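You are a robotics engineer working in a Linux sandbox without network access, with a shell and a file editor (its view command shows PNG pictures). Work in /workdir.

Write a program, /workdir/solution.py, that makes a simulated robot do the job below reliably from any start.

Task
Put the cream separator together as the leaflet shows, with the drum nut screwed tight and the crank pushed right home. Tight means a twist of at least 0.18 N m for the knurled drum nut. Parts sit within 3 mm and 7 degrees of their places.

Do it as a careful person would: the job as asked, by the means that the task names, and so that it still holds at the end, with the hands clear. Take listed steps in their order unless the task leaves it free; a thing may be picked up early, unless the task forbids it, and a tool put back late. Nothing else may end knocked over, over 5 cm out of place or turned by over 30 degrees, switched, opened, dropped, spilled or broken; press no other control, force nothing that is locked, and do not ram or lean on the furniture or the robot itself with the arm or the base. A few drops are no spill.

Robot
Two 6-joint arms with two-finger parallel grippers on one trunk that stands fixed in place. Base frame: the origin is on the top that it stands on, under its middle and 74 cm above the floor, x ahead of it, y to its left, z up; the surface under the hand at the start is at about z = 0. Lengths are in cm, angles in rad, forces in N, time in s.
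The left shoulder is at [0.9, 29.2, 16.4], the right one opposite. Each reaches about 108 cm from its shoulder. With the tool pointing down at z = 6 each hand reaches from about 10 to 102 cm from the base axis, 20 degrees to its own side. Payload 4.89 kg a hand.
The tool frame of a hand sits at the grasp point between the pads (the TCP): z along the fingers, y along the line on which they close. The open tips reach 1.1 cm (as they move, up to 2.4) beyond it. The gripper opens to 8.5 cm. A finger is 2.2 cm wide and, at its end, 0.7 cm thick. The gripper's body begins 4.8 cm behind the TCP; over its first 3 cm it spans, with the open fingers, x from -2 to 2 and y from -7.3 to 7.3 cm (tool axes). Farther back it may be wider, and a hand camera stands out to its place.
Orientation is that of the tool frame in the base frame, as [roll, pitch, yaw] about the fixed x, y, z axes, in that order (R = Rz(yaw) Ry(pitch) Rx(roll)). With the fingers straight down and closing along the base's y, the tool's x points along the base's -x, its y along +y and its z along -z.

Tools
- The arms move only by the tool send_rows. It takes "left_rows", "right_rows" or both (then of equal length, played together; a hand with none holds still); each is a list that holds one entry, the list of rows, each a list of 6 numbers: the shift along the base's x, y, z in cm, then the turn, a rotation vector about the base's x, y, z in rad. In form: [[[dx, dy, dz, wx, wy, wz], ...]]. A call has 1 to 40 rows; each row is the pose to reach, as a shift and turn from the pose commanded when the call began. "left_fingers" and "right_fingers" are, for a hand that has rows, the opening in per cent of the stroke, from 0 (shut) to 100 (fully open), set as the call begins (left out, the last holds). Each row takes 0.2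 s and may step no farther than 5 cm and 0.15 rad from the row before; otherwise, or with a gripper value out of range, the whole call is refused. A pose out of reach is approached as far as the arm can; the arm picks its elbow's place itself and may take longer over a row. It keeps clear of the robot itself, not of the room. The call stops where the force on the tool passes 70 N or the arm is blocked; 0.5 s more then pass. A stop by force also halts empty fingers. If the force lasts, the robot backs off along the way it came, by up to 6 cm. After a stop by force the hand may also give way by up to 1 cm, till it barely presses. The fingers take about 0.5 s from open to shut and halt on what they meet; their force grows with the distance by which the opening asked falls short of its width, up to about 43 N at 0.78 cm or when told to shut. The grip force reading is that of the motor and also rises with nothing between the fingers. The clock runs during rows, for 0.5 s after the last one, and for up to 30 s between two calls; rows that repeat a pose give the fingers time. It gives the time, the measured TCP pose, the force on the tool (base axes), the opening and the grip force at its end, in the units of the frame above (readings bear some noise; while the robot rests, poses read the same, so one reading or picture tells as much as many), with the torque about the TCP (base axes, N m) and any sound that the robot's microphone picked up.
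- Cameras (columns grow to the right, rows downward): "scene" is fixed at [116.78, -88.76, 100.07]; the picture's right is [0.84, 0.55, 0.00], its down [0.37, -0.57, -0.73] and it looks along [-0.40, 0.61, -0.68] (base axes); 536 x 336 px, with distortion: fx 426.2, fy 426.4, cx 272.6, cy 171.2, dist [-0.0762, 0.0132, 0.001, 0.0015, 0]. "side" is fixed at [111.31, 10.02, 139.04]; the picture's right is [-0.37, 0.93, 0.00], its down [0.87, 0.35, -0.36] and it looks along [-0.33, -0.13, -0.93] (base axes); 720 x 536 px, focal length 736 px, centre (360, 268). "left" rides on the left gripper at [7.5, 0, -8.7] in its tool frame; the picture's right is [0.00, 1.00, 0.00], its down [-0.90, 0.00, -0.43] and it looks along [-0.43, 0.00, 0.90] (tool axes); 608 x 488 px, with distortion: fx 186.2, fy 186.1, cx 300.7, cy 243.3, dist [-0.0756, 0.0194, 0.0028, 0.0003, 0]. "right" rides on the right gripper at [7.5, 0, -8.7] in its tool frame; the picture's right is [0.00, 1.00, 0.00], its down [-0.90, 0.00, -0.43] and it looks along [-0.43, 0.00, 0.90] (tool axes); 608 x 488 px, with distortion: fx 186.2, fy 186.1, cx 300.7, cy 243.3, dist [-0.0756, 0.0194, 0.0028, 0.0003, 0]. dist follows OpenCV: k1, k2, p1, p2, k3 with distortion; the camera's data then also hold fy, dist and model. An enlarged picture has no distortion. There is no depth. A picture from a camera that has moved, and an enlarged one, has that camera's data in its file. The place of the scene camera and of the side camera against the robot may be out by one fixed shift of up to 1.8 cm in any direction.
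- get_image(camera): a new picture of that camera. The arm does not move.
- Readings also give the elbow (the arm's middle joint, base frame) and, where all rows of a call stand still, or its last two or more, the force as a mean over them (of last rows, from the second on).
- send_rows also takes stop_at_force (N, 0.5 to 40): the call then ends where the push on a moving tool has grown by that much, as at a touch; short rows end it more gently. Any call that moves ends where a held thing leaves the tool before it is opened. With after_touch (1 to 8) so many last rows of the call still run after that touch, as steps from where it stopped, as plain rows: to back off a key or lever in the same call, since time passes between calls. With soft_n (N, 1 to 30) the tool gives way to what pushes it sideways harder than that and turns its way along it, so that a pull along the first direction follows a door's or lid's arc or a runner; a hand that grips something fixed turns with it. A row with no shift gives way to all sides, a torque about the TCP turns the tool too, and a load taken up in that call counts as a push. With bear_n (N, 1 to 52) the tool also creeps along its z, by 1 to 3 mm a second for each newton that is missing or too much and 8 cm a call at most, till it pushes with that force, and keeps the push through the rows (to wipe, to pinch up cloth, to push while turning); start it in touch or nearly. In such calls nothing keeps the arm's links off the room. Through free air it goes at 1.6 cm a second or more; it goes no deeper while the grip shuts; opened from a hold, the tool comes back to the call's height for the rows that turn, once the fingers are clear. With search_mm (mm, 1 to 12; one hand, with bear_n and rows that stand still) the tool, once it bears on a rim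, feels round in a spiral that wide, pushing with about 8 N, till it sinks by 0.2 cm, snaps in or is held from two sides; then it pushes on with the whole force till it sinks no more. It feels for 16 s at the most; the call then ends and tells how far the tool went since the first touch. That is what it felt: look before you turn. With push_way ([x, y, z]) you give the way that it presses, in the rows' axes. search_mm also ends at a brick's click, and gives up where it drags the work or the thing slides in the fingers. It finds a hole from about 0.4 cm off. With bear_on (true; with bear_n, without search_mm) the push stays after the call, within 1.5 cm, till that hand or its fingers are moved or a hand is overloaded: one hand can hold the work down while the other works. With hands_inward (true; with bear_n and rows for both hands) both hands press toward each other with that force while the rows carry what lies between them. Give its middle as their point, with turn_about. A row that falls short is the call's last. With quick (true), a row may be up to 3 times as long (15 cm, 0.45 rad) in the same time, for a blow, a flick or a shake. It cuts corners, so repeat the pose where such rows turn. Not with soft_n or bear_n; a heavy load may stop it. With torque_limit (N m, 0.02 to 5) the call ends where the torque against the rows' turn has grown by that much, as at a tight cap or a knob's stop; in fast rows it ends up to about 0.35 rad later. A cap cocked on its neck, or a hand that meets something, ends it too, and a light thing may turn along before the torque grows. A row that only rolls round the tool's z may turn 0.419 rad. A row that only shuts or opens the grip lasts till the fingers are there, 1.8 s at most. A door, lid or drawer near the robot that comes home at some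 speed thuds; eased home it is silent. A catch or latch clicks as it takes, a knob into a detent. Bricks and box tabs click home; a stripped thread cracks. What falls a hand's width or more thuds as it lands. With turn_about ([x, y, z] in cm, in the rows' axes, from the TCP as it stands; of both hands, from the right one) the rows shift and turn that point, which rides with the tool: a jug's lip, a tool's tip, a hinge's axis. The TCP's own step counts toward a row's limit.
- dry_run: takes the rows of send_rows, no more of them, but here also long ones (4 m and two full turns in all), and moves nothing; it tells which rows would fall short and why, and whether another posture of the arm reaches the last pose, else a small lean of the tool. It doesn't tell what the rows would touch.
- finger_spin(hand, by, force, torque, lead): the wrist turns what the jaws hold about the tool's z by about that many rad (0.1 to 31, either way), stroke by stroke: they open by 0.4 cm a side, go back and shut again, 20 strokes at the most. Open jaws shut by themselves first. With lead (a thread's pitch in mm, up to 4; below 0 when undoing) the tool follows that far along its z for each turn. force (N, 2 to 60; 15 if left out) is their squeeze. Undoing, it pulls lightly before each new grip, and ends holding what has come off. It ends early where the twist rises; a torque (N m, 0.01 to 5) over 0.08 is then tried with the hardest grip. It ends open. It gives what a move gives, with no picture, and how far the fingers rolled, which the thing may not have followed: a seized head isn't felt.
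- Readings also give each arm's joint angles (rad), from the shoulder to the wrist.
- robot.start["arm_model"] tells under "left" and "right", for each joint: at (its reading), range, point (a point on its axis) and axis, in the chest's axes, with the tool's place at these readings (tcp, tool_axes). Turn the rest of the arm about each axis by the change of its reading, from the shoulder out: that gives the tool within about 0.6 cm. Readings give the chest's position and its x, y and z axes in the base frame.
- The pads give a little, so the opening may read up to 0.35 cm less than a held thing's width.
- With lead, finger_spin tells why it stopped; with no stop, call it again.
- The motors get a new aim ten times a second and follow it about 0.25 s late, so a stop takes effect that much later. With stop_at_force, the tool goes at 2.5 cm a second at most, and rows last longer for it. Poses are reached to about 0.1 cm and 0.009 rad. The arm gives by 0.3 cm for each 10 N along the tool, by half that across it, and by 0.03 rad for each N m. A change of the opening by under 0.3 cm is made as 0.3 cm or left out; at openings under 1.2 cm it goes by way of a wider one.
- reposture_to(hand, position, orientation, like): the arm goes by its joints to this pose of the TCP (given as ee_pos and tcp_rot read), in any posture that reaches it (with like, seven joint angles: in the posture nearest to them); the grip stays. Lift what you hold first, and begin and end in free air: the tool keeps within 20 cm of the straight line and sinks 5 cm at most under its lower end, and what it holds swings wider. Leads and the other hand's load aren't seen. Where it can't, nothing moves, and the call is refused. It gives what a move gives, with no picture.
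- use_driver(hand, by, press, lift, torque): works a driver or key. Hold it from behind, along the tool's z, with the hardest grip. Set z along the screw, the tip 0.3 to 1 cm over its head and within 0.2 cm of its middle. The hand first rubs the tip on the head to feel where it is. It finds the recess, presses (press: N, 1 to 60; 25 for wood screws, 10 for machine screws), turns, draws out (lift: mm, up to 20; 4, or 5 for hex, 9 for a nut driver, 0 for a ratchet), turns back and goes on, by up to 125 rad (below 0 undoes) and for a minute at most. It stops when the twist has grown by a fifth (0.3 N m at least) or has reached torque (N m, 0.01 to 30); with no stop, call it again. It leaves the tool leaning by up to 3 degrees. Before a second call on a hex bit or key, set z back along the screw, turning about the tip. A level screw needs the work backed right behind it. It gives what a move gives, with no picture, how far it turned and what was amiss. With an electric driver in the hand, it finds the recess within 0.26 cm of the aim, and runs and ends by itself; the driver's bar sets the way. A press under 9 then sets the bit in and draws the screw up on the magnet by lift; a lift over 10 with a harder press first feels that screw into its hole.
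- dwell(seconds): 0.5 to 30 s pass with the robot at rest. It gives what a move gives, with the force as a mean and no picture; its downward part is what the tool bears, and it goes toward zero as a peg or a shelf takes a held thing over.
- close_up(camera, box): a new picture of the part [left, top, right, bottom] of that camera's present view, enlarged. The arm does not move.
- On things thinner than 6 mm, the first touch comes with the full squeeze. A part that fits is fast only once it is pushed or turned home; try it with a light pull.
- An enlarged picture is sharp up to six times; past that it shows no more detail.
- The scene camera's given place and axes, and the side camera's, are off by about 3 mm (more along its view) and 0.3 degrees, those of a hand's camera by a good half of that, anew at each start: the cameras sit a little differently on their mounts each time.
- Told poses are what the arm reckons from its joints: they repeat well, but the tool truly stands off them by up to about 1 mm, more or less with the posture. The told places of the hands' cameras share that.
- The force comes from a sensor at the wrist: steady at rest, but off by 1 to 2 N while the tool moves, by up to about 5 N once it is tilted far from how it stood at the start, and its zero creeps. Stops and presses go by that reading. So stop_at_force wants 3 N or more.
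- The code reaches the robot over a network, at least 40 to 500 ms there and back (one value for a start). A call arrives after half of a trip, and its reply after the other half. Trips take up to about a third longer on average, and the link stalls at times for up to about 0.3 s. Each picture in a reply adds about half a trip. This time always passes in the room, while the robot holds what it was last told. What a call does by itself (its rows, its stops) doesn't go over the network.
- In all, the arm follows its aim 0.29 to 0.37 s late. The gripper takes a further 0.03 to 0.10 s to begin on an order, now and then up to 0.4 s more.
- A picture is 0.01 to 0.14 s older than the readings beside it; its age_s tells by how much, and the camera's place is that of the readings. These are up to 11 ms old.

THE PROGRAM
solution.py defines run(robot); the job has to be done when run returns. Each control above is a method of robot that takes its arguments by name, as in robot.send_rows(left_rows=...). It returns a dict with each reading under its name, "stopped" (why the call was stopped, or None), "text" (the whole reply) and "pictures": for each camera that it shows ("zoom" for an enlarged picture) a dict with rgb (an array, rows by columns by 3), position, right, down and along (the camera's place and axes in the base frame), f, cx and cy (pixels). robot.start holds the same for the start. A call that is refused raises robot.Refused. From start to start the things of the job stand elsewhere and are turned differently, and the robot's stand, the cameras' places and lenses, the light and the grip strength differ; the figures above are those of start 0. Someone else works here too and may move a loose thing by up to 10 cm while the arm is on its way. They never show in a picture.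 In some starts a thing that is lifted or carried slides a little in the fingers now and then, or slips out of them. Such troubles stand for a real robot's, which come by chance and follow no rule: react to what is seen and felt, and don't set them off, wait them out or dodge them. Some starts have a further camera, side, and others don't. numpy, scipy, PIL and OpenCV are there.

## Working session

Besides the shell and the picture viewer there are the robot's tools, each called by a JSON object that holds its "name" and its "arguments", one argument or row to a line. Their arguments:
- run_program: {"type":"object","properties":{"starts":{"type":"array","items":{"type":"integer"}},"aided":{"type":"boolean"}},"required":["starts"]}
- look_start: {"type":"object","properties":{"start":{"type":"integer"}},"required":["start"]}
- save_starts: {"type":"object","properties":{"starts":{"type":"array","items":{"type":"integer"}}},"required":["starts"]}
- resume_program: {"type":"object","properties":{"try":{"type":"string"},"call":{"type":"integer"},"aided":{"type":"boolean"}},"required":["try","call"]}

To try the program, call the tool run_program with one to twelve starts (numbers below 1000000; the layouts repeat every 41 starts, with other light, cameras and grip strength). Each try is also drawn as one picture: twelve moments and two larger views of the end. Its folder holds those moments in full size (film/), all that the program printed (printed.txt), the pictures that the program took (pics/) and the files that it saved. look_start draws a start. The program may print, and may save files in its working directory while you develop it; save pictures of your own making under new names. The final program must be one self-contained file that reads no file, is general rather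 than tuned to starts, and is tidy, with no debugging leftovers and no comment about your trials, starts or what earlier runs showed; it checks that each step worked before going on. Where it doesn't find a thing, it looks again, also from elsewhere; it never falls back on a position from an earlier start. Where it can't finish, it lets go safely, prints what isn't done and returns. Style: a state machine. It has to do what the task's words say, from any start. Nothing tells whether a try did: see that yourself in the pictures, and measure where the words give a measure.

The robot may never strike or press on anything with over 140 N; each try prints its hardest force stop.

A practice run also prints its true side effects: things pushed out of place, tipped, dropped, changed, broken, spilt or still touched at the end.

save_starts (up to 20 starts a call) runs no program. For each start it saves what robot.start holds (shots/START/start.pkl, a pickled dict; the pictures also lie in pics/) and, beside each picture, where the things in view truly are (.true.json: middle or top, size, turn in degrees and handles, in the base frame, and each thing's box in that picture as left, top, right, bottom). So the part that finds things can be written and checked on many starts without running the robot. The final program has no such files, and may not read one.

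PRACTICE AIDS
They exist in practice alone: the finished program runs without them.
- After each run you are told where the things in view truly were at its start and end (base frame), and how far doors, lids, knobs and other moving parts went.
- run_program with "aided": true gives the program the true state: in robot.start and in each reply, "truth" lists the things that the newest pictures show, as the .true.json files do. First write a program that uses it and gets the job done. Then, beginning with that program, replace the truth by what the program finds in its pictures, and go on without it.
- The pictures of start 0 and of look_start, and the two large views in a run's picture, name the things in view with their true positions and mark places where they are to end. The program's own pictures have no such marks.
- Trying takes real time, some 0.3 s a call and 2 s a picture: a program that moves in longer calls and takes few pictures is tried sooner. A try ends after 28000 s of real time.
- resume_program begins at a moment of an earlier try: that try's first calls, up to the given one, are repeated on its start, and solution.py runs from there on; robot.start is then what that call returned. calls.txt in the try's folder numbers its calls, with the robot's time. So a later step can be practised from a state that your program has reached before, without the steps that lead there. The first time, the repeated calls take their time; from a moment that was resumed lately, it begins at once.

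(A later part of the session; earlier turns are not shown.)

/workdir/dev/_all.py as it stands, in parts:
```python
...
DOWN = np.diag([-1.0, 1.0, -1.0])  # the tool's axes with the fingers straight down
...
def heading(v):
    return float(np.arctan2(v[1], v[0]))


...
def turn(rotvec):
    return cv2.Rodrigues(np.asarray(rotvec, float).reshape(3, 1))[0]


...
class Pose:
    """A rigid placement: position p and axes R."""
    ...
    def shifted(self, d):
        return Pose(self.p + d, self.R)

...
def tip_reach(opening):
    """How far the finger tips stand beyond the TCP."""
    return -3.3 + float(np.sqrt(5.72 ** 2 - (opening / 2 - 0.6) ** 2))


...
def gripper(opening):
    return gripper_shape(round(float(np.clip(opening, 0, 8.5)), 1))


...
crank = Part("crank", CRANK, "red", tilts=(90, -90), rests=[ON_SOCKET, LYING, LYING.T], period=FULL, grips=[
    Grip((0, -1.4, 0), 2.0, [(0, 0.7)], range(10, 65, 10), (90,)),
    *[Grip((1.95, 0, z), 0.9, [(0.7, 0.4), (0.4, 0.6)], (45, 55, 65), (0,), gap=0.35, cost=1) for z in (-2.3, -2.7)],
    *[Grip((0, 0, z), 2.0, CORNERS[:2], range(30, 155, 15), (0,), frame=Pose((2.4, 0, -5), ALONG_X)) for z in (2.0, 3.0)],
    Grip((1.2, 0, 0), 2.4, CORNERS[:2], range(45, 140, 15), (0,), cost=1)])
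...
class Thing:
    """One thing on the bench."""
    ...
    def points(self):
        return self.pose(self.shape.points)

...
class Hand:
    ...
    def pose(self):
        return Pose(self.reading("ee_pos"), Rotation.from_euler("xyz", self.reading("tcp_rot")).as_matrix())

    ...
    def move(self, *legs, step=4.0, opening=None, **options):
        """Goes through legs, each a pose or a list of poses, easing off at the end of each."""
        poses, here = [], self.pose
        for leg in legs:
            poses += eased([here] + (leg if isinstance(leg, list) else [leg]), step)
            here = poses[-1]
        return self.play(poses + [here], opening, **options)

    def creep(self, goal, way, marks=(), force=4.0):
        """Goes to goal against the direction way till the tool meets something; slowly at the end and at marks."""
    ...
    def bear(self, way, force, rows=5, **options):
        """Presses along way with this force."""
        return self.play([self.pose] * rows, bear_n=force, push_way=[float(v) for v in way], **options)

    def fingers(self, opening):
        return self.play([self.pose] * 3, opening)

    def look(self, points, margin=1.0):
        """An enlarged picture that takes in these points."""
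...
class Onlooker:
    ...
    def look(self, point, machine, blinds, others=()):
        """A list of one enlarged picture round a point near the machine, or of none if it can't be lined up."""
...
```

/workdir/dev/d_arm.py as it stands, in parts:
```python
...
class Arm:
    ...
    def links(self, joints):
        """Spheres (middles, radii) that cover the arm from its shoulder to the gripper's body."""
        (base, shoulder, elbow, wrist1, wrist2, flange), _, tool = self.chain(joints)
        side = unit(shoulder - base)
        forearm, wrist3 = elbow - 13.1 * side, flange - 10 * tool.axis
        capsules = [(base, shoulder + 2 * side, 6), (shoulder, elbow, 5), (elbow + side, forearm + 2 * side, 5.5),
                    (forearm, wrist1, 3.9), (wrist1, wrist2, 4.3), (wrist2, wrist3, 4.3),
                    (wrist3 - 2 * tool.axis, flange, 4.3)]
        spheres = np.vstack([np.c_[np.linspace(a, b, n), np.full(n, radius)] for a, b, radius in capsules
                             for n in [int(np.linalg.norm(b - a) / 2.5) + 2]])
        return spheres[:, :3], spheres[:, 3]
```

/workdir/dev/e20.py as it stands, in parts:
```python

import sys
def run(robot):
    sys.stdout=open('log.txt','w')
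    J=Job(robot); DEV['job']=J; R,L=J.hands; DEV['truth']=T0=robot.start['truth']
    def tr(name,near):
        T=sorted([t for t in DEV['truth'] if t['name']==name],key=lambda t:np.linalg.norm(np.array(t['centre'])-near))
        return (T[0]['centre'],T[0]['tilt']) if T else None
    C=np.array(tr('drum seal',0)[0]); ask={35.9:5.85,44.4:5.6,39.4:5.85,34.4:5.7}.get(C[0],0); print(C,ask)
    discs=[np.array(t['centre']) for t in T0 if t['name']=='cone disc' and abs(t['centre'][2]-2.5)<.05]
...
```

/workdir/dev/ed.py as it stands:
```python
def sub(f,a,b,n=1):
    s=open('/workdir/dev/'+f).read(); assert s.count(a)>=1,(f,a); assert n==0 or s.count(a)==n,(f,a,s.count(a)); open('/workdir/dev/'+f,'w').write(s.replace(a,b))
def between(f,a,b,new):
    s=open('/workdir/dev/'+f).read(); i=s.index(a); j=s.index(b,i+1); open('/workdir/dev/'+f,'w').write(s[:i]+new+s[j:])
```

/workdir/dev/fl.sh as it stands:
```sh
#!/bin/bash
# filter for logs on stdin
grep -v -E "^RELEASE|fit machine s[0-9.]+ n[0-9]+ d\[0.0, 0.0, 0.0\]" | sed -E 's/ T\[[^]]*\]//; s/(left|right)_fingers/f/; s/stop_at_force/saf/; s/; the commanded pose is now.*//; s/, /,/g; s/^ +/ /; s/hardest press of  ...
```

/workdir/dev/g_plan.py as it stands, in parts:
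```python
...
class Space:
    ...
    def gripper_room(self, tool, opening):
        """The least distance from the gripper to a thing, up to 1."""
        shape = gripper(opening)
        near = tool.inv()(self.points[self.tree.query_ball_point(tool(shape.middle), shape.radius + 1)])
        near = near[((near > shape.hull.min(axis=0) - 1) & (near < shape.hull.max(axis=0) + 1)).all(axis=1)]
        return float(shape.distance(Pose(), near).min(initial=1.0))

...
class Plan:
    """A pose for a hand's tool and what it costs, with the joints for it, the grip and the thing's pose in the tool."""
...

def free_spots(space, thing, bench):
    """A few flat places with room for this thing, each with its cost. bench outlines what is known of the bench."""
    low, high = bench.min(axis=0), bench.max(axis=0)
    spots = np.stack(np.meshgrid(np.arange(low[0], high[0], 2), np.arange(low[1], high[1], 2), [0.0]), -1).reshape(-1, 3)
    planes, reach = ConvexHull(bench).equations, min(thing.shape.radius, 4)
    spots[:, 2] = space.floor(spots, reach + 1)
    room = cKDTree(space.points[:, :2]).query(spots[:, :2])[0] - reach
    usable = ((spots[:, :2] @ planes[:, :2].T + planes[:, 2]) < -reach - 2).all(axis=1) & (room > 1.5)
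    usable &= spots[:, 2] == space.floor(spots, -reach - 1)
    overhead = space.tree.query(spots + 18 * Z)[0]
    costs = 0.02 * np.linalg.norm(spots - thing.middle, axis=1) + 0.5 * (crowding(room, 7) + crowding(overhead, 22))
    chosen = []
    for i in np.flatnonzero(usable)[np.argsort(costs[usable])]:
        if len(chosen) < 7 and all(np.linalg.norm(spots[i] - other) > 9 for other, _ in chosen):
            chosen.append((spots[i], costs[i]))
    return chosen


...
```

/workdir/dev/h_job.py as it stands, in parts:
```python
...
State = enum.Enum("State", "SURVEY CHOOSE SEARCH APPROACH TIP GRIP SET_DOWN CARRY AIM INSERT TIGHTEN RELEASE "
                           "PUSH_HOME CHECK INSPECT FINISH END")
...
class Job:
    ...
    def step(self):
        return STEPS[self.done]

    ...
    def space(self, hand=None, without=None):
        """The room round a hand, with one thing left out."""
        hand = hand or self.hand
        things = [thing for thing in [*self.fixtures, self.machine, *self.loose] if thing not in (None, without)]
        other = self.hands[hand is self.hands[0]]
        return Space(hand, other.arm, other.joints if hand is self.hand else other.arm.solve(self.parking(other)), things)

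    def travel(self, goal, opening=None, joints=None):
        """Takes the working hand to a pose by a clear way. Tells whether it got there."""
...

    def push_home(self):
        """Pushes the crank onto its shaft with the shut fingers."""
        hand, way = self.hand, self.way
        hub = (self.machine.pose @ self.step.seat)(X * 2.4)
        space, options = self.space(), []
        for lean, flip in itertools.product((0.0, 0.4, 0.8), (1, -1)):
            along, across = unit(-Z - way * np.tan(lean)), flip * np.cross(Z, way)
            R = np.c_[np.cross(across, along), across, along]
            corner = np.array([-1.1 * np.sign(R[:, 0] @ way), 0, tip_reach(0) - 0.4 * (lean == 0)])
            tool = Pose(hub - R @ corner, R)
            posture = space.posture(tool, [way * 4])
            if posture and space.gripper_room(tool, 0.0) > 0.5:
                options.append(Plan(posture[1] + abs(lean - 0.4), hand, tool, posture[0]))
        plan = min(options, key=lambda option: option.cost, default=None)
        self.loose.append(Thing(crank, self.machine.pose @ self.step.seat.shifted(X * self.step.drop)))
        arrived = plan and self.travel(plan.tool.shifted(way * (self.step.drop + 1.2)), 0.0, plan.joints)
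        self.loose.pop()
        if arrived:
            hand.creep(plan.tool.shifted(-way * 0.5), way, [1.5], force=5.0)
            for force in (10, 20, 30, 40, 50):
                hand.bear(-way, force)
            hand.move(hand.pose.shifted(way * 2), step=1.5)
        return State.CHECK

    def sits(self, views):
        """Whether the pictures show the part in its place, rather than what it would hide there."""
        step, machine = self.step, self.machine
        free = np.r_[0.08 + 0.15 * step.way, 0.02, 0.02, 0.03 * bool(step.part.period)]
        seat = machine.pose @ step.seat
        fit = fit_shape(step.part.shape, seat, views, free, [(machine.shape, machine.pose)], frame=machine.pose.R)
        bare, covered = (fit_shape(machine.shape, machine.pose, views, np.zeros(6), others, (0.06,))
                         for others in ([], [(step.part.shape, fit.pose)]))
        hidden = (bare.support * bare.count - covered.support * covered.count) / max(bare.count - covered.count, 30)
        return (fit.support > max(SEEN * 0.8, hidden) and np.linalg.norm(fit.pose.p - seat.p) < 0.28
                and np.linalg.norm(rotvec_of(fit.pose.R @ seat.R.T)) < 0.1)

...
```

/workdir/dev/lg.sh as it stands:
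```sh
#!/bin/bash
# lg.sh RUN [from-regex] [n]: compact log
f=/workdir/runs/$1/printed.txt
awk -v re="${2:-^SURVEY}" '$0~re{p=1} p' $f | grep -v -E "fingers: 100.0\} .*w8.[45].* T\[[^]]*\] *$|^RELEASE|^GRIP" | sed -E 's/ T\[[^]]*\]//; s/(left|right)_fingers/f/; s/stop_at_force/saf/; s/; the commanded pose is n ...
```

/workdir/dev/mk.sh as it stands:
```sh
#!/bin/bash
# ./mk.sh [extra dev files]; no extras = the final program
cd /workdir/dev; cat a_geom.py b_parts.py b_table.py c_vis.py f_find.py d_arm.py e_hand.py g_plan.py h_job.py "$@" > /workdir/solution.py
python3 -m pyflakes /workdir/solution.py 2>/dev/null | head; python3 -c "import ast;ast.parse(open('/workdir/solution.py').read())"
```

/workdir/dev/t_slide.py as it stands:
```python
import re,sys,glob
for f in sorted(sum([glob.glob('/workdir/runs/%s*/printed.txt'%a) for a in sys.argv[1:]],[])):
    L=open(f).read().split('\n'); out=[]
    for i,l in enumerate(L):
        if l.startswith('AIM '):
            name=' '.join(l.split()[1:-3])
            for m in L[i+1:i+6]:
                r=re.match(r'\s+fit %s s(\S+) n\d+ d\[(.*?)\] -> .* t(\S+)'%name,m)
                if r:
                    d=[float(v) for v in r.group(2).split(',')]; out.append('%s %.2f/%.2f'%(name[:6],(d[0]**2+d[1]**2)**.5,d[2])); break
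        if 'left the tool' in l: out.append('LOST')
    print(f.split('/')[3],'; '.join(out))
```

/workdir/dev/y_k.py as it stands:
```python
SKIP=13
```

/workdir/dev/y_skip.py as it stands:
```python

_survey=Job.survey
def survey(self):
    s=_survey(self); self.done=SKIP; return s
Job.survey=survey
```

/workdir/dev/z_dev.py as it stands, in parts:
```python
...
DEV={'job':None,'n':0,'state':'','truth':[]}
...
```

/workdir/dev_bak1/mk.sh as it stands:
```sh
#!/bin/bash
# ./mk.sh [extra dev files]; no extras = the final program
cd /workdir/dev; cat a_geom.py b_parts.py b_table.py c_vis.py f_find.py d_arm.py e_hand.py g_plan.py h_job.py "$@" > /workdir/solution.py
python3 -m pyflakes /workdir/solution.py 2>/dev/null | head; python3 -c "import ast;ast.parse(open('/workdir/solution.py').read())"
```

View /workdir/pics/m.png

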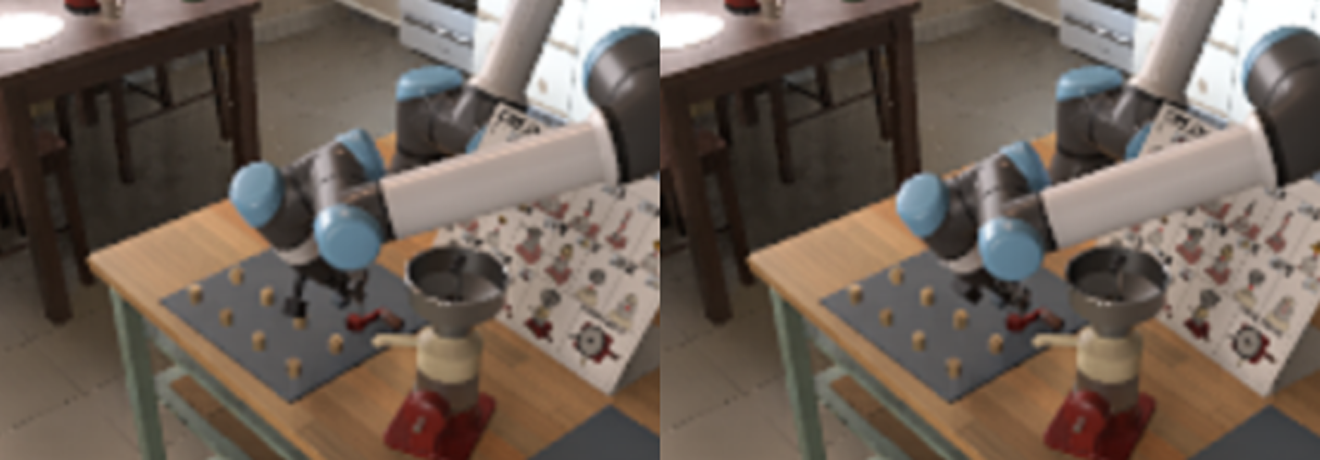

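```bash
cd /workdir/dev; python3 - <<'E'
from ed import *
sub('d_arm.py',"(forearm, wrist1, 3.9), (wrist1, wrist2, 4.3), (wrist2, wrist3, 4.3),","(forearm, wrist1, 4.2), (wrist1 - 2 * side, wrist2, 4.5), (wrist2, wrist3, 4.5),")
sub('d_arm.py',"(wrist3 - 2 * tool.axis, flange, 4.3)]","(wrist3 - 2 * tool.axis, flange, 4.4)]")
between('h_job.py',"    def push_home(self):","    def sits(self",'''    def push_home(self):
        """Pushes the crank onto its shaft with the shut fingers."""
        hand, way, seat = self.hand, self.way, self.machine.pose @ self.step.seat
        plan = plan_push(self.space(), seat(X * 2.4), way, self.step.drop + 1.2)
        self.loose.append(Thing(crank, seat.shifted(way * self.step.drop)))
        arrived = plan and self.travel(plan.tool.shifted(way * (self.step.drop + 1.2)), 0.0, plan.joints)
        self.loose.pop()
        if arrived:
            hand.creep(plan.tool.shifted(-way * 0.5), way, [1.5], force=5.0)
            for force in (5, 10, 15, 20, 25, 30, 40, 50):
                hand.bear(-way, force)
                hand.look(seat(crank.shape.hull))
                print('PUSH', force, 'short %.2f' % ((hand.pose.p - plan.tool.p) @ way), [(t['name'], t['centre'], t['yaw'], t['tilt']) for t in DEV['truth'] if 'separator' in t['name']])
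            hand.move(hand.pose.shifted(way * 2), step=1.5)
        return State.CHECK

''')
sub('g_plan.py',"def free_spots(",'''def plan_push(space, point, way, back):
    """How to push with the shut fingers' tips on a point, against the level direction way, from back away."""
    tips, plans = gripper(0.0).points[gripper(0.0).points[:, 2] > tip_reach(0.0) - 0.1], []
    for lean, aside, roll in itertools.product((0.3, 0.6, 0.9), (0, 0.6, -0.6, 1.2, -1.2), range(4)):
        tool = Pose(R=turn(Z * (heading(way) + aside)) @ turn(Y * lean) @ DOWN @ turn(Z * roll * np.pi / 2))
        depth = tool(tips) @ way
        tool = tool.shifted(point - tool(tips)[depth < depth.min() + 0.05].mean(axis=0))
        posture = space.posture(tool, [way * back, way * back + 2 * Z])
        if posture and space.gripper_room(tool.shifted(way * 0.5), 0.0) > 0.6:
            moves = 0.1 * np.abs(posture[0] - space.hand.joints).sum()
            plans.append(Plan(posture[1] + abs(lean - 0.6) + abs(aside) + 0.3 * (roll % 2) + moves, space.hand, tool, posture[0]))
    return min(plans, key=lambda plan: plan.cost, default=None)


def free_spots(''')
s=open('z_dev.py').read()
s+='''
import sys
_run=run
def run(robot):
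    sys.stdout=open('log.txt','w',buffering=1)
    try: _run(robot)
    finally: sys.stdout=sys.__stdout__; print(''.join(l for l in open('log.txt') if l[0].islower() or l.startswith(('Not put','The '))) [-700:])
'''
open('z_dev.py','w').write(s)
E
sed -i 's/printed.txt/log.txt/' lg.sh t_slide.py; echo "SKIP=20" > y_k.py; ./mk.sh z_dev.py y_skip.py y_k.py
```

```text
(no output)
```

{"name": "run_program", "arguments": {
  "starts": [0,3,34],
  "aided": true
}}

```text
start 0: the program crashed; ended at 87 s after 50 calls; force stops 0; side effects: none; picture: runs/032_start0/film.png
truly, at the start (base frame, cm): separator stand middle [50.5, 7.9, 5.2], turned -86.0 degrees; drum bottom middle [29.4, -34.7, 4.9], turned 5.0 degrees; drum seal middle [39.4, -30.2, 1.9], turned 90.0 degrees; milk distributor middle [39.4, -21.8, 3.1], turned 90.0 degrees; cone disc middle [69.4, -41.7, 1.3], turned -25.0 degrees; cone disc middle [64.6, -30.2, 2.5], turned 90.0 degrees; cone disc middle [64.6, -21.8, 2.5], turned 90.0 degrees; cone disc middle [63.3, -3.6, 0.8], turned 178.0 degrees; cone disc middle [60.8, -42.4, 1.6], turned 70.0 degrees; cone disc middle [56.2, -30.2, 2.5], turned 90.0 degrees; cone disc middle [56.2, -21.8, 2.5], turned 90.0 degrees; brass cone middle [66.8, 5.6, 1.1], turned 143.0 degrees; drum hood middle [39.4, -13.4, 4.0], turned 90.0 degrees; milk float middle [47.5, -27.5, 1.8], turned -82.0 degrees; milk stopper middle [47.8, -21.8, 4.6], turned 90.0 degrees; separator crank middle [47.9, -13.5, 1.8], turned 90.0 degrees
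truly, at the end (base frame, cm): separator stand middle [50.5, 7.9, 5.2], turned -86.0 degrees; drum bottom middle [29.4, -34.7, 4.9], turned 5.0 degrees; drum seal middle [39.4, -30.2, 1.9], turned 90.0 degrees; milk distributor middle [39.4, -21.8, 3.1], turned 90.0 degrees; cone disc middle [69.4, -41.7, 1.3], turned -25.0 degrees; cone disc middle [64.6, -30.2, 2.5], turned 90.0 degrees; cone disc middle [64.6, -21.8, 2.5], turned 90.0 degrees; cone disc middle [63.3, -3.6, 0.8], turned 178.0 degrees; cone disc middle [60.8, -42.4, 1.6], turned 70.0 degrees; cone disc middle [56.2, -30.2, 2.5], turned 90.0 degrees; cone disc middle [56.2, -21.8, 2.5], turned 90.0 degrees; brass cone middle [66.8, 5.6, 1.1], turned 143.0 degrees; drum hood middle [39.4, -13.4, 4.0], turned 90.0 degrees; milk float middle [47.5, -27.5, 1.8], turned -82.0 degrees; milk stopper middle [47.8, -21.8, 4.6], turned 90.0 degrees; separator crank middle [47.9, -13.5, 1.8], turned 90.0 degrees

Traceback (most recent call last):
  File "solution.py", line 2048, in run
    try: _run(robot)
         ~~~~^^^^^^^
  File "solution.py", line 1985, in run
    Job(robot).run()
    ~~~~~~~~~~~~~~^^
  File "solution.py", line 1502, in run
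    state = getattr(self, state.name.lower())()
  File "solution.py", line 2023, in g
    s=f(self)
  File "solution.py", line 1714, in choose
    things = [thing for thing in self.loose if thing.part is self.step.part]
                                                             ^^^^^^^^^
  File "solution.py", line 1511, in step
    return STEPS[self.done]
           ~~~~~^^^^^^^^^^^
IndexError: list index out of range

start 3: the program crashed; ended at 83 s after 50 calls; force stops 0; side effects: none; picture: runs/032_start3/film.png
truly, at the start (base frame, cm): separator stand middle [52.4, 9.5, 5.2], turned 25.0 degrees; drum bottom middle [36.1, -38.6, 5.7], turned 91.0 degrees; drum seal middle [35.9, -30.3, 1.9], turned 91.0 degrees; milk distributor middle [27.0, -32.8, 2.3], turned 176.0 degrees; cone disc middle [63.0, -42.2, 1.6], turned -164.0 degrees; cone disc middle [61.1, -29.6, 2.5], turned 91.0 degrees; cone disc middle [60.9, -21.2, 2.5], turned 91.0 degrees; cone disc middle [60.7, -12.8, 2.5], turned 91.0 degrees; cone disc middle [52.9, -43.8, 1.3], turned 42.0 degrees; cone disc middle [52.7, -29.8, 2.5], turned 91.0 degrees; cone disc middle [52.5, -21.4, 2.5], turned 91.0 degrees; brass cone middle [52.3, -9.3, 1.9], turned 86.0 degrees; drum hood middle [35.4, 4.0, 3.2], turned -95.0 degrees; milk float middle [43.6, -32.1, 1.8], turned 179.0 degrees; milk stopper middle [44.1, -21.6, 4.6], turned 91.0 degrees; separator crank middle [44.0, -13.3, 1.8], turned 91.0 degrees
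truly, at the end (base frame, cm): separator stand middle [52.4, 9.5, 5.2], turned 25.0 degrees; drum bottom middle [36.1, -38.6, 5.7], turned 91.0 degrees; drum seal middle [35.9, -30.3, 1.9], turned 91.0 degrees; milk distributor middle [27.0, -32.8, 2.3], turned 176.0 degrees; cone disc middle [63.0, -42.2, 1.6], turned -164.0 degrees; cone disc middle [61.1, -29.6, 2.5], turned 91.0 degrees; cone disc middle [60.9, -21.2, 2.5], turned 91.0 degrees; cone disc middle [60.7, -12.8, 2.5], turned 91.0 degrees; cone disc middle [52.9, -43.8, 1.3], turned 42.0 degrees; cone disc middle [52.7, -29.8, 2.5], turned 91.0 degrees; cone disc middle [52.5, -21.4, 2.5], turned 91.0 degrees; brass cone middle [52.3, -9.3, 1.9], turned 86.0 degrees; drum hood middle [35.4, 4.0, 3.2], turned -95.0 degrees; milk float middle [43.6, -32.1, 1.8], turned 179.0 degrees; milk stopper middle [44.1, -21.6, 4.6], turned 91.0 degrees; separator crank middle [44.0, -13.3, 1.8], turned 91.0 degrees

Traceback (most recent call last):
  File "solution.py", line 2048, in run
    try: _run(robot)
         ~~~~^^^^^^^
  File "solution.py", line 1985, in run
    Job(robot).run()
    ~~~~~~~~~~~~~~^^
  File "solution.py", line 1502, in run
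    state = getattr(self, state.name.lower())()
  File "solution.py", line 2023, in g
    s=f(self)
  File "solution.py", line 1714, in choose
    things = [thing for thing in self.loose if thing.part is self.step.part]
                                                             ^^^^^^^^^
  File "solution.py", line 1511, in step
    return STEPS[self.done]
           ~~~~~^^^^^^^^^^^
IndexError: list index out of range

start 34: the program crashed; ended at 85 s after 50 calls; force stops 0; side effects: none; picture: runs/032_start34/film.png
truly, at the start (base frame, cm): separator stand middle [55.7, 9.4, 5.2], turned -112.0 degrees; drum bottom middle [40.8, -36.5, 5.7], turned 15.0 degrees; drum seal middle [44.4, -25.2, 1.9], turned 90.0 degrees; milk distributor middle [44.4, -16.8, 3.1], turned 90.0 degrees; cone disc middle [74.3, -32.6, 1.5], turned -15.0 degrees; cone disc middle [69.6, -25.2, 2.5], turned 90.0 degrees; cone disc middle [69.6, -16.8, 2.5], turned 90.0 degrees; cone disc middle [70.9, 0.3, 0.8], turned -49.0 degrees; cone disc middle [65.4, -31.9, 1.6], turned 88.0 degrees; cone disc middle [61.2, -25.2, 2.5], turned 90.0 degrees; cone disc middle [61.2, -16.8, 2.5], turned 90.0 degrees; brass cone middle [70.5, 14.9, 1.1], turned 66.0 degrees; drum hood middle [44.4, -8.4, 4.0], turned 90.0 degrees; milk float middle [52.8, -25.2, 1.8], turned 90.0 degrees; milk stopper middle [53.4, -19.5, 1.4], turned 126.0 degrees; separator crank middle [52.9, -8.5, 1.8], turned 90.0 degrees
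truly, at the end (base frame, cm): separator stand middle [55.7, 9.4, 5.2], turned -112.0 degrees; drum bottom middle [40.8, -36.5, 5.7], turned 15.0 degrees; drum seal middle [44.4, -25.2, 1.9], turned 90.0 degrees; milk distributor middle [44.4, -16.8, 3.1], turned 90.0 degrees; cone disc middle [74.3, -32.6, 1.5], turned -15.0 degrees; cone disc middle [69.6, -25.2, 2.5], turned 90.0 degrees; cone disc middle [69.6, -16.8, 2.5], turned 90.0 degrees; cone disc middle [70.9, 0.3, 0.8], turned -49.0 degrees; cone disc middle [65.4, -31.9, 1.6], turned 88.0 degrees; cone disc middle [61.2, -25.2, 2.5], turned 90.0 degrees; cone disc middle [61.2, -16.8, 2.5], turned 90.0 degrees; brass cone middle [70.5, 14.9, 1.1], turned 66.0 degrees; drum hood middle [44.4, -8.4, 4.0], turned 90.0 degrees; milk float middle [52.8, -25.2, 1.8], turned 90.0 degrees; milk stopper middle [53.4, -19.5, 1.4], turned 126.0 degrees; separator crank middle [52.9, -8.5, 1.8], turned 90.0 degrees

Traceback (most recent call last):
  File "solution.py", line 2048, in run
    try: _run(robot)
         ~~~~^^^^^^^
  File "solution.py", line 1985, in run
    Job(robot).run()
    ~~~~~~~~~~~~~~^^
  File "solution.py", line 1502, in run
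    state = getattr(self, state.name.lower())()
  File "solution.py", line 2023, in g
    s=f(self)
  File "solution.py", line 1714, in choose
    things = [thing for thing in self.loose if thing.part is self.step.part]
                                                             ^^^^^^^^^
  File "solution.py", line 1511, in step
    return STEPS[self.done]
           ~~~~~^^^^^^^^^^^
IndexError: list index out of range
```

```bash
cd /workdir/dev; for r in 0 3 34; do echo == $r; awk '/^CHOOSE/{p=1} p' ../runs/032_start$r/log.txt | ./fl.sh | head -60; done
```

```text
== 0
CHOOSE  right t=86 c50
== 3
CHOOSE  right t=83 c50
== 34
CHOOSE  right t=84 c50
```

```bash
cd /workdir/dev; python3 - <<'E'
from ed import *
sub('z_dev.py',"    try: _run(robot)\n","    try: _run(robot)\n    except Exception:\n        import traceback; print('crash',traceback.format_exc()[-500:].replace('\\n',' | '))\n")
E
echo "SKIP=19" > y_k.py; ./mk.sh z_dev.py y_skip.py y_k.py
```

```text
(no output)
```

{"name": "run_program", "arguments": {
  "starts": [0,34],
  "aided": true
}}

```text
start 0: the program ran to its end; ended at 969 s after 330 calls; force stops 0; side effects: none; picture: runs/033_start0/film.png
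truly, at the start (base frame, cm): separator stand middle [50.5, 7.9, 5.2], turned -86.0 degrees; drum bottom middle [29.4, -34.7, 4.9], turned 5.0 degrees; drum seal middle [39.4, -30.2, 1.9], turned 90.0 degrees; milk distributor middle [39.4, -21.8, 3.1], turned 90.0 degrees; cone disc middle [69.4, -41.7, 1.3], turned -25.0 degrees; cone disc middle [64.6, -30.2, 2.5], turned 90.0 degrees; cone disc middle [64.6, -21.8, 2.5], turned 90.0 degrees; cone disc middle [63.3, -3.6, 0.8], turned 178.0 degrees; cone disc middle [60.8, -42.4, 1.6], turned 70.0 degrees; cone disc middle [56.2, -30.2, 2.5], turned 90.0 degrees; cone disc middle [56.2, -21.8, 2.5], turned 90.0 degrees; brass cone middle [66.8, 5.6, 1.1], turned 143.0 degrees; drum hood middle [39.4, -13.4, 4.0], turned 90.0 degrees; milk float middle [47.5, -27.5, 1.8], turned -82.0 degrees; milk stopper middle [47.8, -21.8, 4.6], turned 90.0 degrees; separator crank middle [47.9, -13.5, 1.8], turned 90.0 degrees
truly, at the end (base frame, cm): separator stand middle [50.3, 11.5, 5.2], turned -86.0 degrees; drum bottom middle [29.4, -34.7, 4.9], turned 5.0 degrees; drum seal middle [39.4, -30.2, 1.9], turned 90.0 degrees; milk distributor middle [39.4, -21.8, 3.1], turned 90.0 degrees; cone disc middle [69.4, -41.7, 1.3], turned -25.0 degrees; cone disc middle [64.6, -30.2, 2.5], turned 90.0 degrees; cone disc middle [64.6, -21.8, 2.5], turned 90.0 degrees; cone disc middle [63.3, -3.6, 0.8], turned 178.0 degrees; cone disc middle [60.8, -42.4, 1.6], turned 70.0 degrees; cone disc middle [56.2, -30.2, 2.5], turned 90.0 degrees; cone disc middle [56.2, -21.8, 2.5], turned 90.0 degrees; brass cone middle [66.8, 5.6, 1.1], turned 143.0 degrees; drum hood middle [39.4, -13.4, 4.0], turned 90.0 degrees; milk float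 middle [47.5, -27.5, 1.8], turned -82.0 degrees; milk stopper middle [47.8, -21.8, 4.6], turned 90.0 degrees; separator crank middle [51.2, 0.8, 4.8], turned -83.0 degrees
crank: it doesn't sit in its place
crank: not found
crank: not found
crank: not found
crank: not found
crank: not found
crank: not found
crank: not found
crank: not found
crank: not found
crank: not found
crank: not found
Not put on: crank

start 34: the program ran to its end; ended at 926 s after 326 calls; force stops 0; side effects: none; picture: runs/033_start34/film.png
truly, at the start (base frame, cm): separator stand middle [55.7, 9.4, 5.2], turned -112.0 degrees; drum bottom middle [40.8, -36.5, 5.7], turned 15.0 degrees; drum seal middle [44.4, -25.2, 1.9], turned 90.0 degrees; milk distributor middle [44.4, -16.8, 3.1], turned 90.0 degrees; cone disc middle [74.3, -32.6, 1.5], turned -15.0 degrees; cone disc middle [69.6, -25.2, 2.5], turned 90.0 degrees; cone disc middle [69.6, -16.8, 2.5], turned 90.0 degrees; cone disc middle [70.9, 0.3, 0.8], turned -49.0 degrees; cone disc middle [65.4, -31.9, 1.6], turned 88.0 degrees; cone disc middle [61.2, -25.2, 2.5], turned 90.0 degrees; cone disc middle [61.2, -16.8, 2.5], turned 90.0 degrees; brass cone middle [70.5, 14.9, 1.1], turned 66.0 degrees; drum hood middle [44.4, -8.4, 4.0], turned 90.0 degrees; milk float middle [52.8, -25.2, 1.8], turned 90.0 degrees; milk stopper middle [53.4, -19.5, 1.4], turned 126.0 degrees; separator crank middle [52.9, -8.5, 1.8], turned 90.0 degrees
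truly, at the end (base frame, cm): separator stand middle [56.9, 12.4, 5.2], turned -113.0 degrees; drum bottom middle [40.8, -36.5, 5.7], turned 15.0 degrees; drum seal middle [44.4, -25.2, 1.9], turned 90.0 degrees; milk distributor middle [44.4, -16.8, 3.1], turned 90.0 degrees; cone disc middle [74.3, -32.6, 1.5], turned -15.0 degrees; cone disc middle [69.6, -25.2, 2.5], turned 90.0 degrees; cone disc middle [69.6, -16.8, 2.5], turned 90.0 degrees; cone disc middle [70.9, 0.3, 0.8], turned -49.0 degrees; cone disc middle [65.4, -31.9, 1.6], turned 88.0 degrees; cone disc middle [61.2, -25.2, 2.5], turned 90.0 degrees; cone disc middle [61.2, -16.8, 2.5], turned 90.0 degrees; brass cone middle [70.5, 14.9, 1.1], turned 66.0 degrees; drum hood middle [44.4, -8.4, 4.0], turned 90.0 degrees; milk float middle [52.8, -25.2, 1.8], turned 90.0 degrees; milk stopper middle [53.4, -19.5, 1.4], turned 126.0 degrees; separator crank middle [53.3, 2.1, 4.1], turned -99.0 degrees
crank: it doesn't sit in its place
crank: not found
crank: not found
crank: not found
crank: not found
crank: not found
crank: not found
crank: not found
crank: not found
crank: not found
crank: not found
crank: not found
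Not put on: crank
```

```bash
cd /workdir/dev; for r in 0 34; do echo == $r; awk '/^CHOOSE/{p=1} p' ../runs/033_start$r/log.txt | ./fl.sh | head -60; done
```

```text
== 0
CHOOSE crank right t=88 c50
 plan right cost 4.91 lean 25 [48.51,-14.92,3.57] j [0.3,0.5,1.8,1.8,1.5,-2.9] cpu 1.3
APPROACH crank right t=88 c50
 c51  {f: 18.82} -> [51.27,-14.81,9.32] w1.61 F[-0.9,0.3,-0.2]  
 fit crank s0.65 n243 d[-0.1,0.05,-0.09] -> [50.29,-16.84,1.67] y90 t89.6 err [-0.11,-0.04,-0.11] t90 #0
 fit crank s0.62 n545 d[0.09,-0.0,0.09] -> [50.39,-16.84,1.76] y90 t89.3 err [-0.02,-0.04,-0.04] t90 #1
 plan right cost 5.34 lean 24 [48.46,-14.91,3.57] j [0.2,0.4,1.8,1.9,1.5,-2.9] cpu 1.5
GRIP crank right t=134 c55
 c56  {f: 18.82} -> [49.92,-13.38,7.68] w1.61 F[-0.1,0.2,-0.7]  
 c57  {f: 18.82} -> [50.02,-14.92,7.18] w1.61 F[-1.0,0.2,-0.5]  
 c58  {saf: 4.0} -> [48.41,-14.99,3.55] w1.61 F[-1.0,0.1,-0.6]  
 c59  {f: 0.0} -> [48.41,-14.99,3.56] w0.88 F[-0.9,0.1,-0.5]  
CARRY crank right t=153 c60
 plan right cost 0.93 lean 65 [52.95,-1.55,5.53] j [0.4,1.1,0.8,0.8,1.3,0.1] cpu 0.2
AIM crank right t=162 c62
 fit stand s0.26 n566 d[-0.14,0.04,-0.03] -> [50.23,10.21,-0.04] y-86 t0.0 err [-0.12,0.06,0.0] t0 #2
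 onlook 1 [-0.54,-0.22,-0.07] s0.37 n209 cpu2.2
 fit crank s0.61 n223 d[-0.17,0.05,-0.18] -> [51.01,-2.03,7.33] y-86 t0.4 err [-0.14,-0.02,-0.17] t0 #3
INSERT crank right t=162 c65
 c66  {saf: 4.0} -> [53.0,-2.46,5.55] w0.88 F[-2.6,1.2,-3.7] load [50.92,-0.66,7.33] y-86 t0.4 
 c67  {bear_n: 8.0,search_mm: 3.0} -> [52.9,-0.38,5.51] w0.88 F[-2.2,-1.9,-4.0] load [50.79,1.39,7.29] y-86 t0.5 the right tool went since the first touch: [-0.12,2.03,-0.07] | stopped in ro
 c68  {f: 18.82} -> [52.9,-0.58,5.49] w1.50 F[-1.7,-4.9,-2.0] load [50.79,1.19,7.28] y-86 t0.5 
PUSH_HOME crank right t=176 c69
 c70  {f: 0.0} -> [51.36,-5.57,8.8] w0.00 F[-1.2,0.0,0.5]  
 c71  {saf: 5.0} -> [51.2,-3.14,8.87] w0.00 F[-1.4,-1.0,0.4]  
 c72  {bear_n: 5.0} -> [51.16,-3.13,8.87] w0.00 F[1.4,-4.4,0.5]  
PUSH 5 short -0.09 [('separator stand',[50.5,7.9,5.2],-86.0,0),('separator crank',[51.1,-1.9,5.0],-86.0,0)]
 c74  {bear_n: 10.0} -> [51.16,-3.13,8.88] w0.00 F[0.3,-9.3,0.6]  
PUSH 10 short -0.09 [('separator stand',[50.5,7.9,5.2],-86.0,0),('separator crank',[51.1,-1.9,5.0],-86.0,0)]
 c76  {bear_n: 15.0} -> [51.16,-3.13,8.88] w0.00 F[-0.8,-14.5,2.6]  
PUSH 15 short -0.09 [('separator stand',[50.5,7.9,5.2],-86.0,0),('separator crank',[51.1,-1.9,5.0],-86.0,0)]
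 c78  {bear_n: 20.0} -> [51.15,-3.12,8.89] w0.00 F[0.3,-18.8,2.6]  
PUSH 20 short -0.10 [('separator stand',[50.5,7.9,5.2],-86.0,0),('separator crank',[51.1,-1.9,5.0],-87.0,0)]
 c80  {bear_n: 25.0} -> [51.15,-3.12,8.9] w0.00 F[-0.6,-24.1,2.5]  
PUSH 25 short -0.10 [('separator stand',[50.5,7.9,5.2],-86.0,0),('separator crank',[51.1,-1.9,5.0],-87.0,0)]
 c82  {bear_n: 30.0} -> [51.12,-2.57,8.94] w0.00 F[-0.3,-21.7,3.2]  
PUSH 30 short -0.65 [('separator stand',[50.5,8.5,5.2],-86.0,0),('separator crank',[51.1,-1.3,5.0],-87.0,0)]
 c84  {bear_n: 40.0} -> [50.98,-1.31,8.99] w0.00 F[-0.3,-22.0,4.0]  
PUSH 40 short -1.92 [('separator stand',[50.4,9.7,5.2],-86.0,0),('separator crank',[50.9,-0.1,5.0],-88.0,0)]
 c86  {bear_n: 50.0} -> [50.98,0.44,8.97] w0.00 F[-0.4,-23.7,5.3]  
PUSH 50 short -3.66 [('separator stand',[50.3,11.5,5.2],-86.0,0),('separator crank',[50.9,1.7,5.0],-88.0,0)]
CHECK crank right t=205 c88
 onlook 0 [-0.54,-0.22,-0.07] s0.00 n0 cpu0.1
 fit crank s0.23 n175 d[0.1,0.17,0.08] -> [50.92,1.59,7.54] y-91 t1.5 err [0.03,-2.24,0.28] t4 #4
 fit stand s0.10 n246 d[0.0,0.0,0.0] -> [50.23,10.21,-0.04] y-86 t0.0 err [0.08,-3.54,0.0] t0 #5
 fit stand s0.11 n228 d[0.0,0.0,0.0] -> [50.23,10.21,-0.04] y-86 t0.0 err [0.08,-3.54,0.0] t0 #6
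INSPECT crank right t=205 c90
 c91  {f: 100.0} -> [50.84,1.4,14.28] w8.50 F[-0.1,-0.1,0.1]  
 c93  {f: 100.0} -> [50.75,1.39,14.24] w8.50 F[0.2,-0.2,0.2]  
 c95  {f: 100.0} -> [50.86,1.46,14.2] w8.50 F[0.0,-0.1,0.1]  
 c96  {f: 100.0} -> [50.87,1.46,14.19] w8.50 F[0.3,0.1,0.0]  
 onlook 0 [-0.54,-0.22,-0.07] s0.00 n0 cpu0.1
 fit crank s0.08 n527 d[0.04,-0.1,-0.06] -> [50.85,1.32,7.39] y-88 t0.8 err [-0.23,-2.77,0.09] t5 #7
 fit stand s0.08 n585 d[0.0,0.0,0.0] -> [50.23,10.21,-0.04] y-86 t0.0 err [0.08,-3.54,0.0] t0 #8
 fit stand s0.05 n412 d[0.0,0.0,0.0] -> [50.23,10.21,-0.04] y-86 t0.0 err [0.08,-3.54,0.0] t0 #9
 fit crank s0.11 n581 d[-0.1,0.17,-0.18] -> [50.74,1.29,7.28] y-86 t4.4 err [-0.02,-2.79,-0.0] t5 #10
 fit crank s0.07 n636 d[0.33,-0.21,0.12] -> [51.21,0.32,7.57] y-93 t2.7 err [-0.24,-3.83,0.35] t5 #11
 fit crank s0.05 n627 d[0.25,-0.18,-0.3] -> [51.17,-0.25,7.16] y-86 t9.0 err [-0.16,-4.24,-0.28] t5 #12
 fit crank s0.09 n555 d[-0.01,-0.06,-0.38] -> [50.95,-0.73,7.07] y-89 t2.2 err [-0.07,-4.85,-0.21] t5 #13
 fit crank s0.06 n688 d[-0.56,0.26,0.66] -> [50.44,-1.01,8.11] y-83 t5.0 err [-0.17,-5.1,0.88] t5 #14
== 34
CHOOSE crank right t=82 c50
 plan right cost 3.70 lean 35 [53.45,-9.7,3.83] j [0.3,0.7,1.5,1.5,1.4,0.2] cpu 0.9
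APPROACH crank right t=82 c50
 c51  {f: 18.82} -> [57.16,-9.7,9.34] w1.55 F[-0.9,-1.1,1.5]  
 fit crank s0.70 n265 d[0.03,-0.07,-0.03] -> [55.21,-11.72,1.77] y90 t89.3 err [-0.19,0.07,-0.02] t90 #0
 fit crank s0.55 n587 d[0.03,-0.0,0.12] -> [55.24,-11.73,1.89] y90 t88.5 err [-0.17,0.06,0.04] t90 #1
 plan right cost 3.69 lean 34 [53.47,-9.79,3.91] j [0.3,0.7,1.5,1.6,1.4,0.2] cpu 1.3
GRIP crank right t=122 c54
 c55  {f: 18.82} -> [55.79,-9.76,7.26] w1.55 F[-1.1,-0.7,1.5]  
 c56  {saf: 4.0} -> [53.43,-9.81,3.97] w1.55 F[-1.1,-1.1,1.8]  
 c57  {f: 0.0} -> [53.43,-9.81,3.96] w0.88 F[-1.0,-0.9,2.0]  
CARRY crank right t=134 c58
 plan right cost 1.02 lean 55 [53.82,-0.25,5.75] j [0.3,0.8,1.2,1.2,1.0,-2.7] cpu 0.2
AIM crank right t=142 c59
 fit stand s0.31 n312 d[-0.24,0.13,0.07] -> [56.15,11.72,0.07] y-112 t0.0 err [-0.38,0.23,0.12] t0 #2
 onlook 1 [-0.51,0.8,-0.79] s0.51 n249 cpu3.2
 fit crank s0.67 n283 d[-0.36,0.21,0.1] -> [51.38,0.39,7.6] y-111 t1.8 err [-0.24,0.18,0.02] t1 #3
INSERT crank right t=142 c62
 c63  {saf: 4.0} -> [54.03,-0.1,5.58] w0.88 F[-2.2,-0.6,1.1] load [52.52,2.68,7.51] y-112 t0.2 
 c64  {f: 18.82} -> [54.03,-0.1,5.57] w1.60 F[-1.9,-0.8,1.6] load [52.53,2.68,7.5] y-112 t0.2 
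PUSH_HOME crank right t=154 c65
 c66  {f: 0.0} -> [50.22,-2.93,8.88] w0.00 F[-0.5,1.0,-0.3]  
 c67  {saf: 5.0} -> [51.21,-0.78,8.91] w0.00 F[-0.8,-1.6,-0.9]  
 c68  {bear_n: 5.0} -> [51.23,-0.74,8.92] w0.00 F[-0.6,-3.5,-0.8]  
PUSH 5 short -0.06 [('separator stand',[55.7,9.4,5.2],-112.0,0),('separator crank',[51.9,0.3,5.0],-113.0,0)]
 c70  {bear_n: 10.0} -> [51.23,-0.73,8.92] w0.00 F[-2.5,-8.7,-0.1]  
PUSH 10 short -0.07 [('separator stand',[55.7,9.4,5.2],-112.0,0),('separator crank',[51.9,0.3,5.0],-113.0,0)]
 c72  {bear_n: 15.0} -> [51.19,-0.72,8.94] w0.00 F[-5.2,-13.6,0.4]  
PUSH 15 short -0.06 [('separator stand',[55.7,9.4,5.2],-112.0,0),('separator crank',[51.9,0.3,5.0],-113.0,0)]
 c74  {bear_n: 20.0} -> [51.19,-0.72,8.95] w0.00 F[-7.3,-17.4,0.5]  
PUSH 20 short -0.06 [('separator stand',[55.7,9.4,5.2],-112.0,0),('separator crank',[51.9,0.3,5.0],-113.0,0)]
 c76  {bear_n: 25.0} -> [51.24,-0.61,8.99] w0.00 F[-9.5,-20.5,2.6]  
PUSH 25 short -0.18 [('separator stand',[55.7,9.5,5.2],-113.0,0),('separator crank',[51.9,0.4,5.0],-113.0,0)]
 c78  {bear_n: 30.0} -> [51.44,-0.14,9.05] w0.00 F[-9.5,-20.2,4.1]  
PUSH 30 short -0.69 [('separator stand',[55.9,10.0,5.2],-113.0,0),('separator crank',[52.1,0.9,5.0],-113.0,0)]
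 c80  {bear_n: 40.0} -> [51.85,0.84,9.07] w0.00 F[-9.5,-21.0,5.0]  
PUSH 40 short -1.75 [('separator stand',[56.3,10.9,5.2],-113.0,0),('separator crank',[52.4,1.9,5.0],-115.0,0)]
 c82  {bear_n: 50.0} -> [52.43,2.29,9.16] w0.00 F[-10.5,-22.9,6.8]  
PUSH 50 short -3.32 [('separator stand',[56.8,12.4,5.2],-113.0,0),('separator crank',[52.8,3.3,5.0],-116.0,0)]
CHECK crank right t=182 c84
 onlook 0 [-0.51,0.8,-0.79] s0.00 n0 cpu0.1
 fit crank s0.19 n141 d[0.06,0.05,0.0] -> [52.93,3.61,7.57] y-114 t1.6 err [-0.75,-1.48,0.16] t2 #4
 fit stand s0.05 n247 d[0.0,0.0,0.0] -> [56.15,11.72,0.07] y-112 t0.0 err [-1.48,-2.77,0.12] t0 #5
 fit stand s0.06 n228 d[0.0,0.0,0.0] -> [56.15,11.72,0.07] y-112 t0.0 err [-1.48,-2.77,0.12] t0 #6
INSPECT crank right t=182 c86
 c87  {f: 100.0} -> [52.79,3.58,14.25] w8.53 F[0.6,-0.1,-0.6]  
 c89  {f: 100.0} -> [52.87,3.56,14.34] w8.53 F[-0.2,-0.2,0.0]  
 c91  {f: 100.0} -> [52.9,3.58,14.4] w8.53 F[-0.2,-0.3,-0.4]  
 c92  {f: 100.0} -> [52.91,3.59,14.39] w8.53 F[-0.1,-0.1,-0.4]  
 onlook 0 [-0.51,0.8,-0.79] s0.00 n0 cpu0.1
 fit crank s0.08 n571 d[0.07,0.29,-0.07] -> [52.94,3.85,7.5] y-109 t2.4 err [-1.55,-1.33,0.9] t17 #7
 fit stand s0.08 n666 d[0.0,0.0,0.0] -> [56.15,11.72,0.07] y-112 t0.0 err [-1.58,-2.77,0.12] t0 #8
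 fit stand s0.07 n473 d[0.0,0.0,0.0] -> [56.15,11.72,0.07] y-112 t0.0 err [-1.58,-2.77,0.12] t0 #9
 fit crank s0.08 n539 d[0.29,0.07,-0.59] -> [53.05,3.35,6.99] y-109 t3.6 err [-1.48,-1.78,0.34] t17 #10
 fit crank s0.08 n551 d[0.31,-0.38,-0.75] -> [52.85,2.34,6.82] y-114 t3.9 err [-1.85,-2.62,0.07] t17 #11
 fit crank s0.04 n604 d[-0.01,0.27,0.11] -> [52.31,2.43,7.68] y-111 t6.7 err [-1.91,-2.58,0.79] t17 #12
 fit crank s0.05 n659 d[-0.18,0.32,0.02] -> [51.91,1.93,7.59] y-109 t7.0 err [-2.68,-3.04,0.81] t17 #13
 fit crank s0.04 n659 d[-0.19,0.13,-0.07] -> [51.68,1.18,7.5] y-109 t3.7 err [-2.79,-4.16,1.11] t17 #14
crank: it doesn't sit in its place
CHOOSE crank right t=198 c94
```

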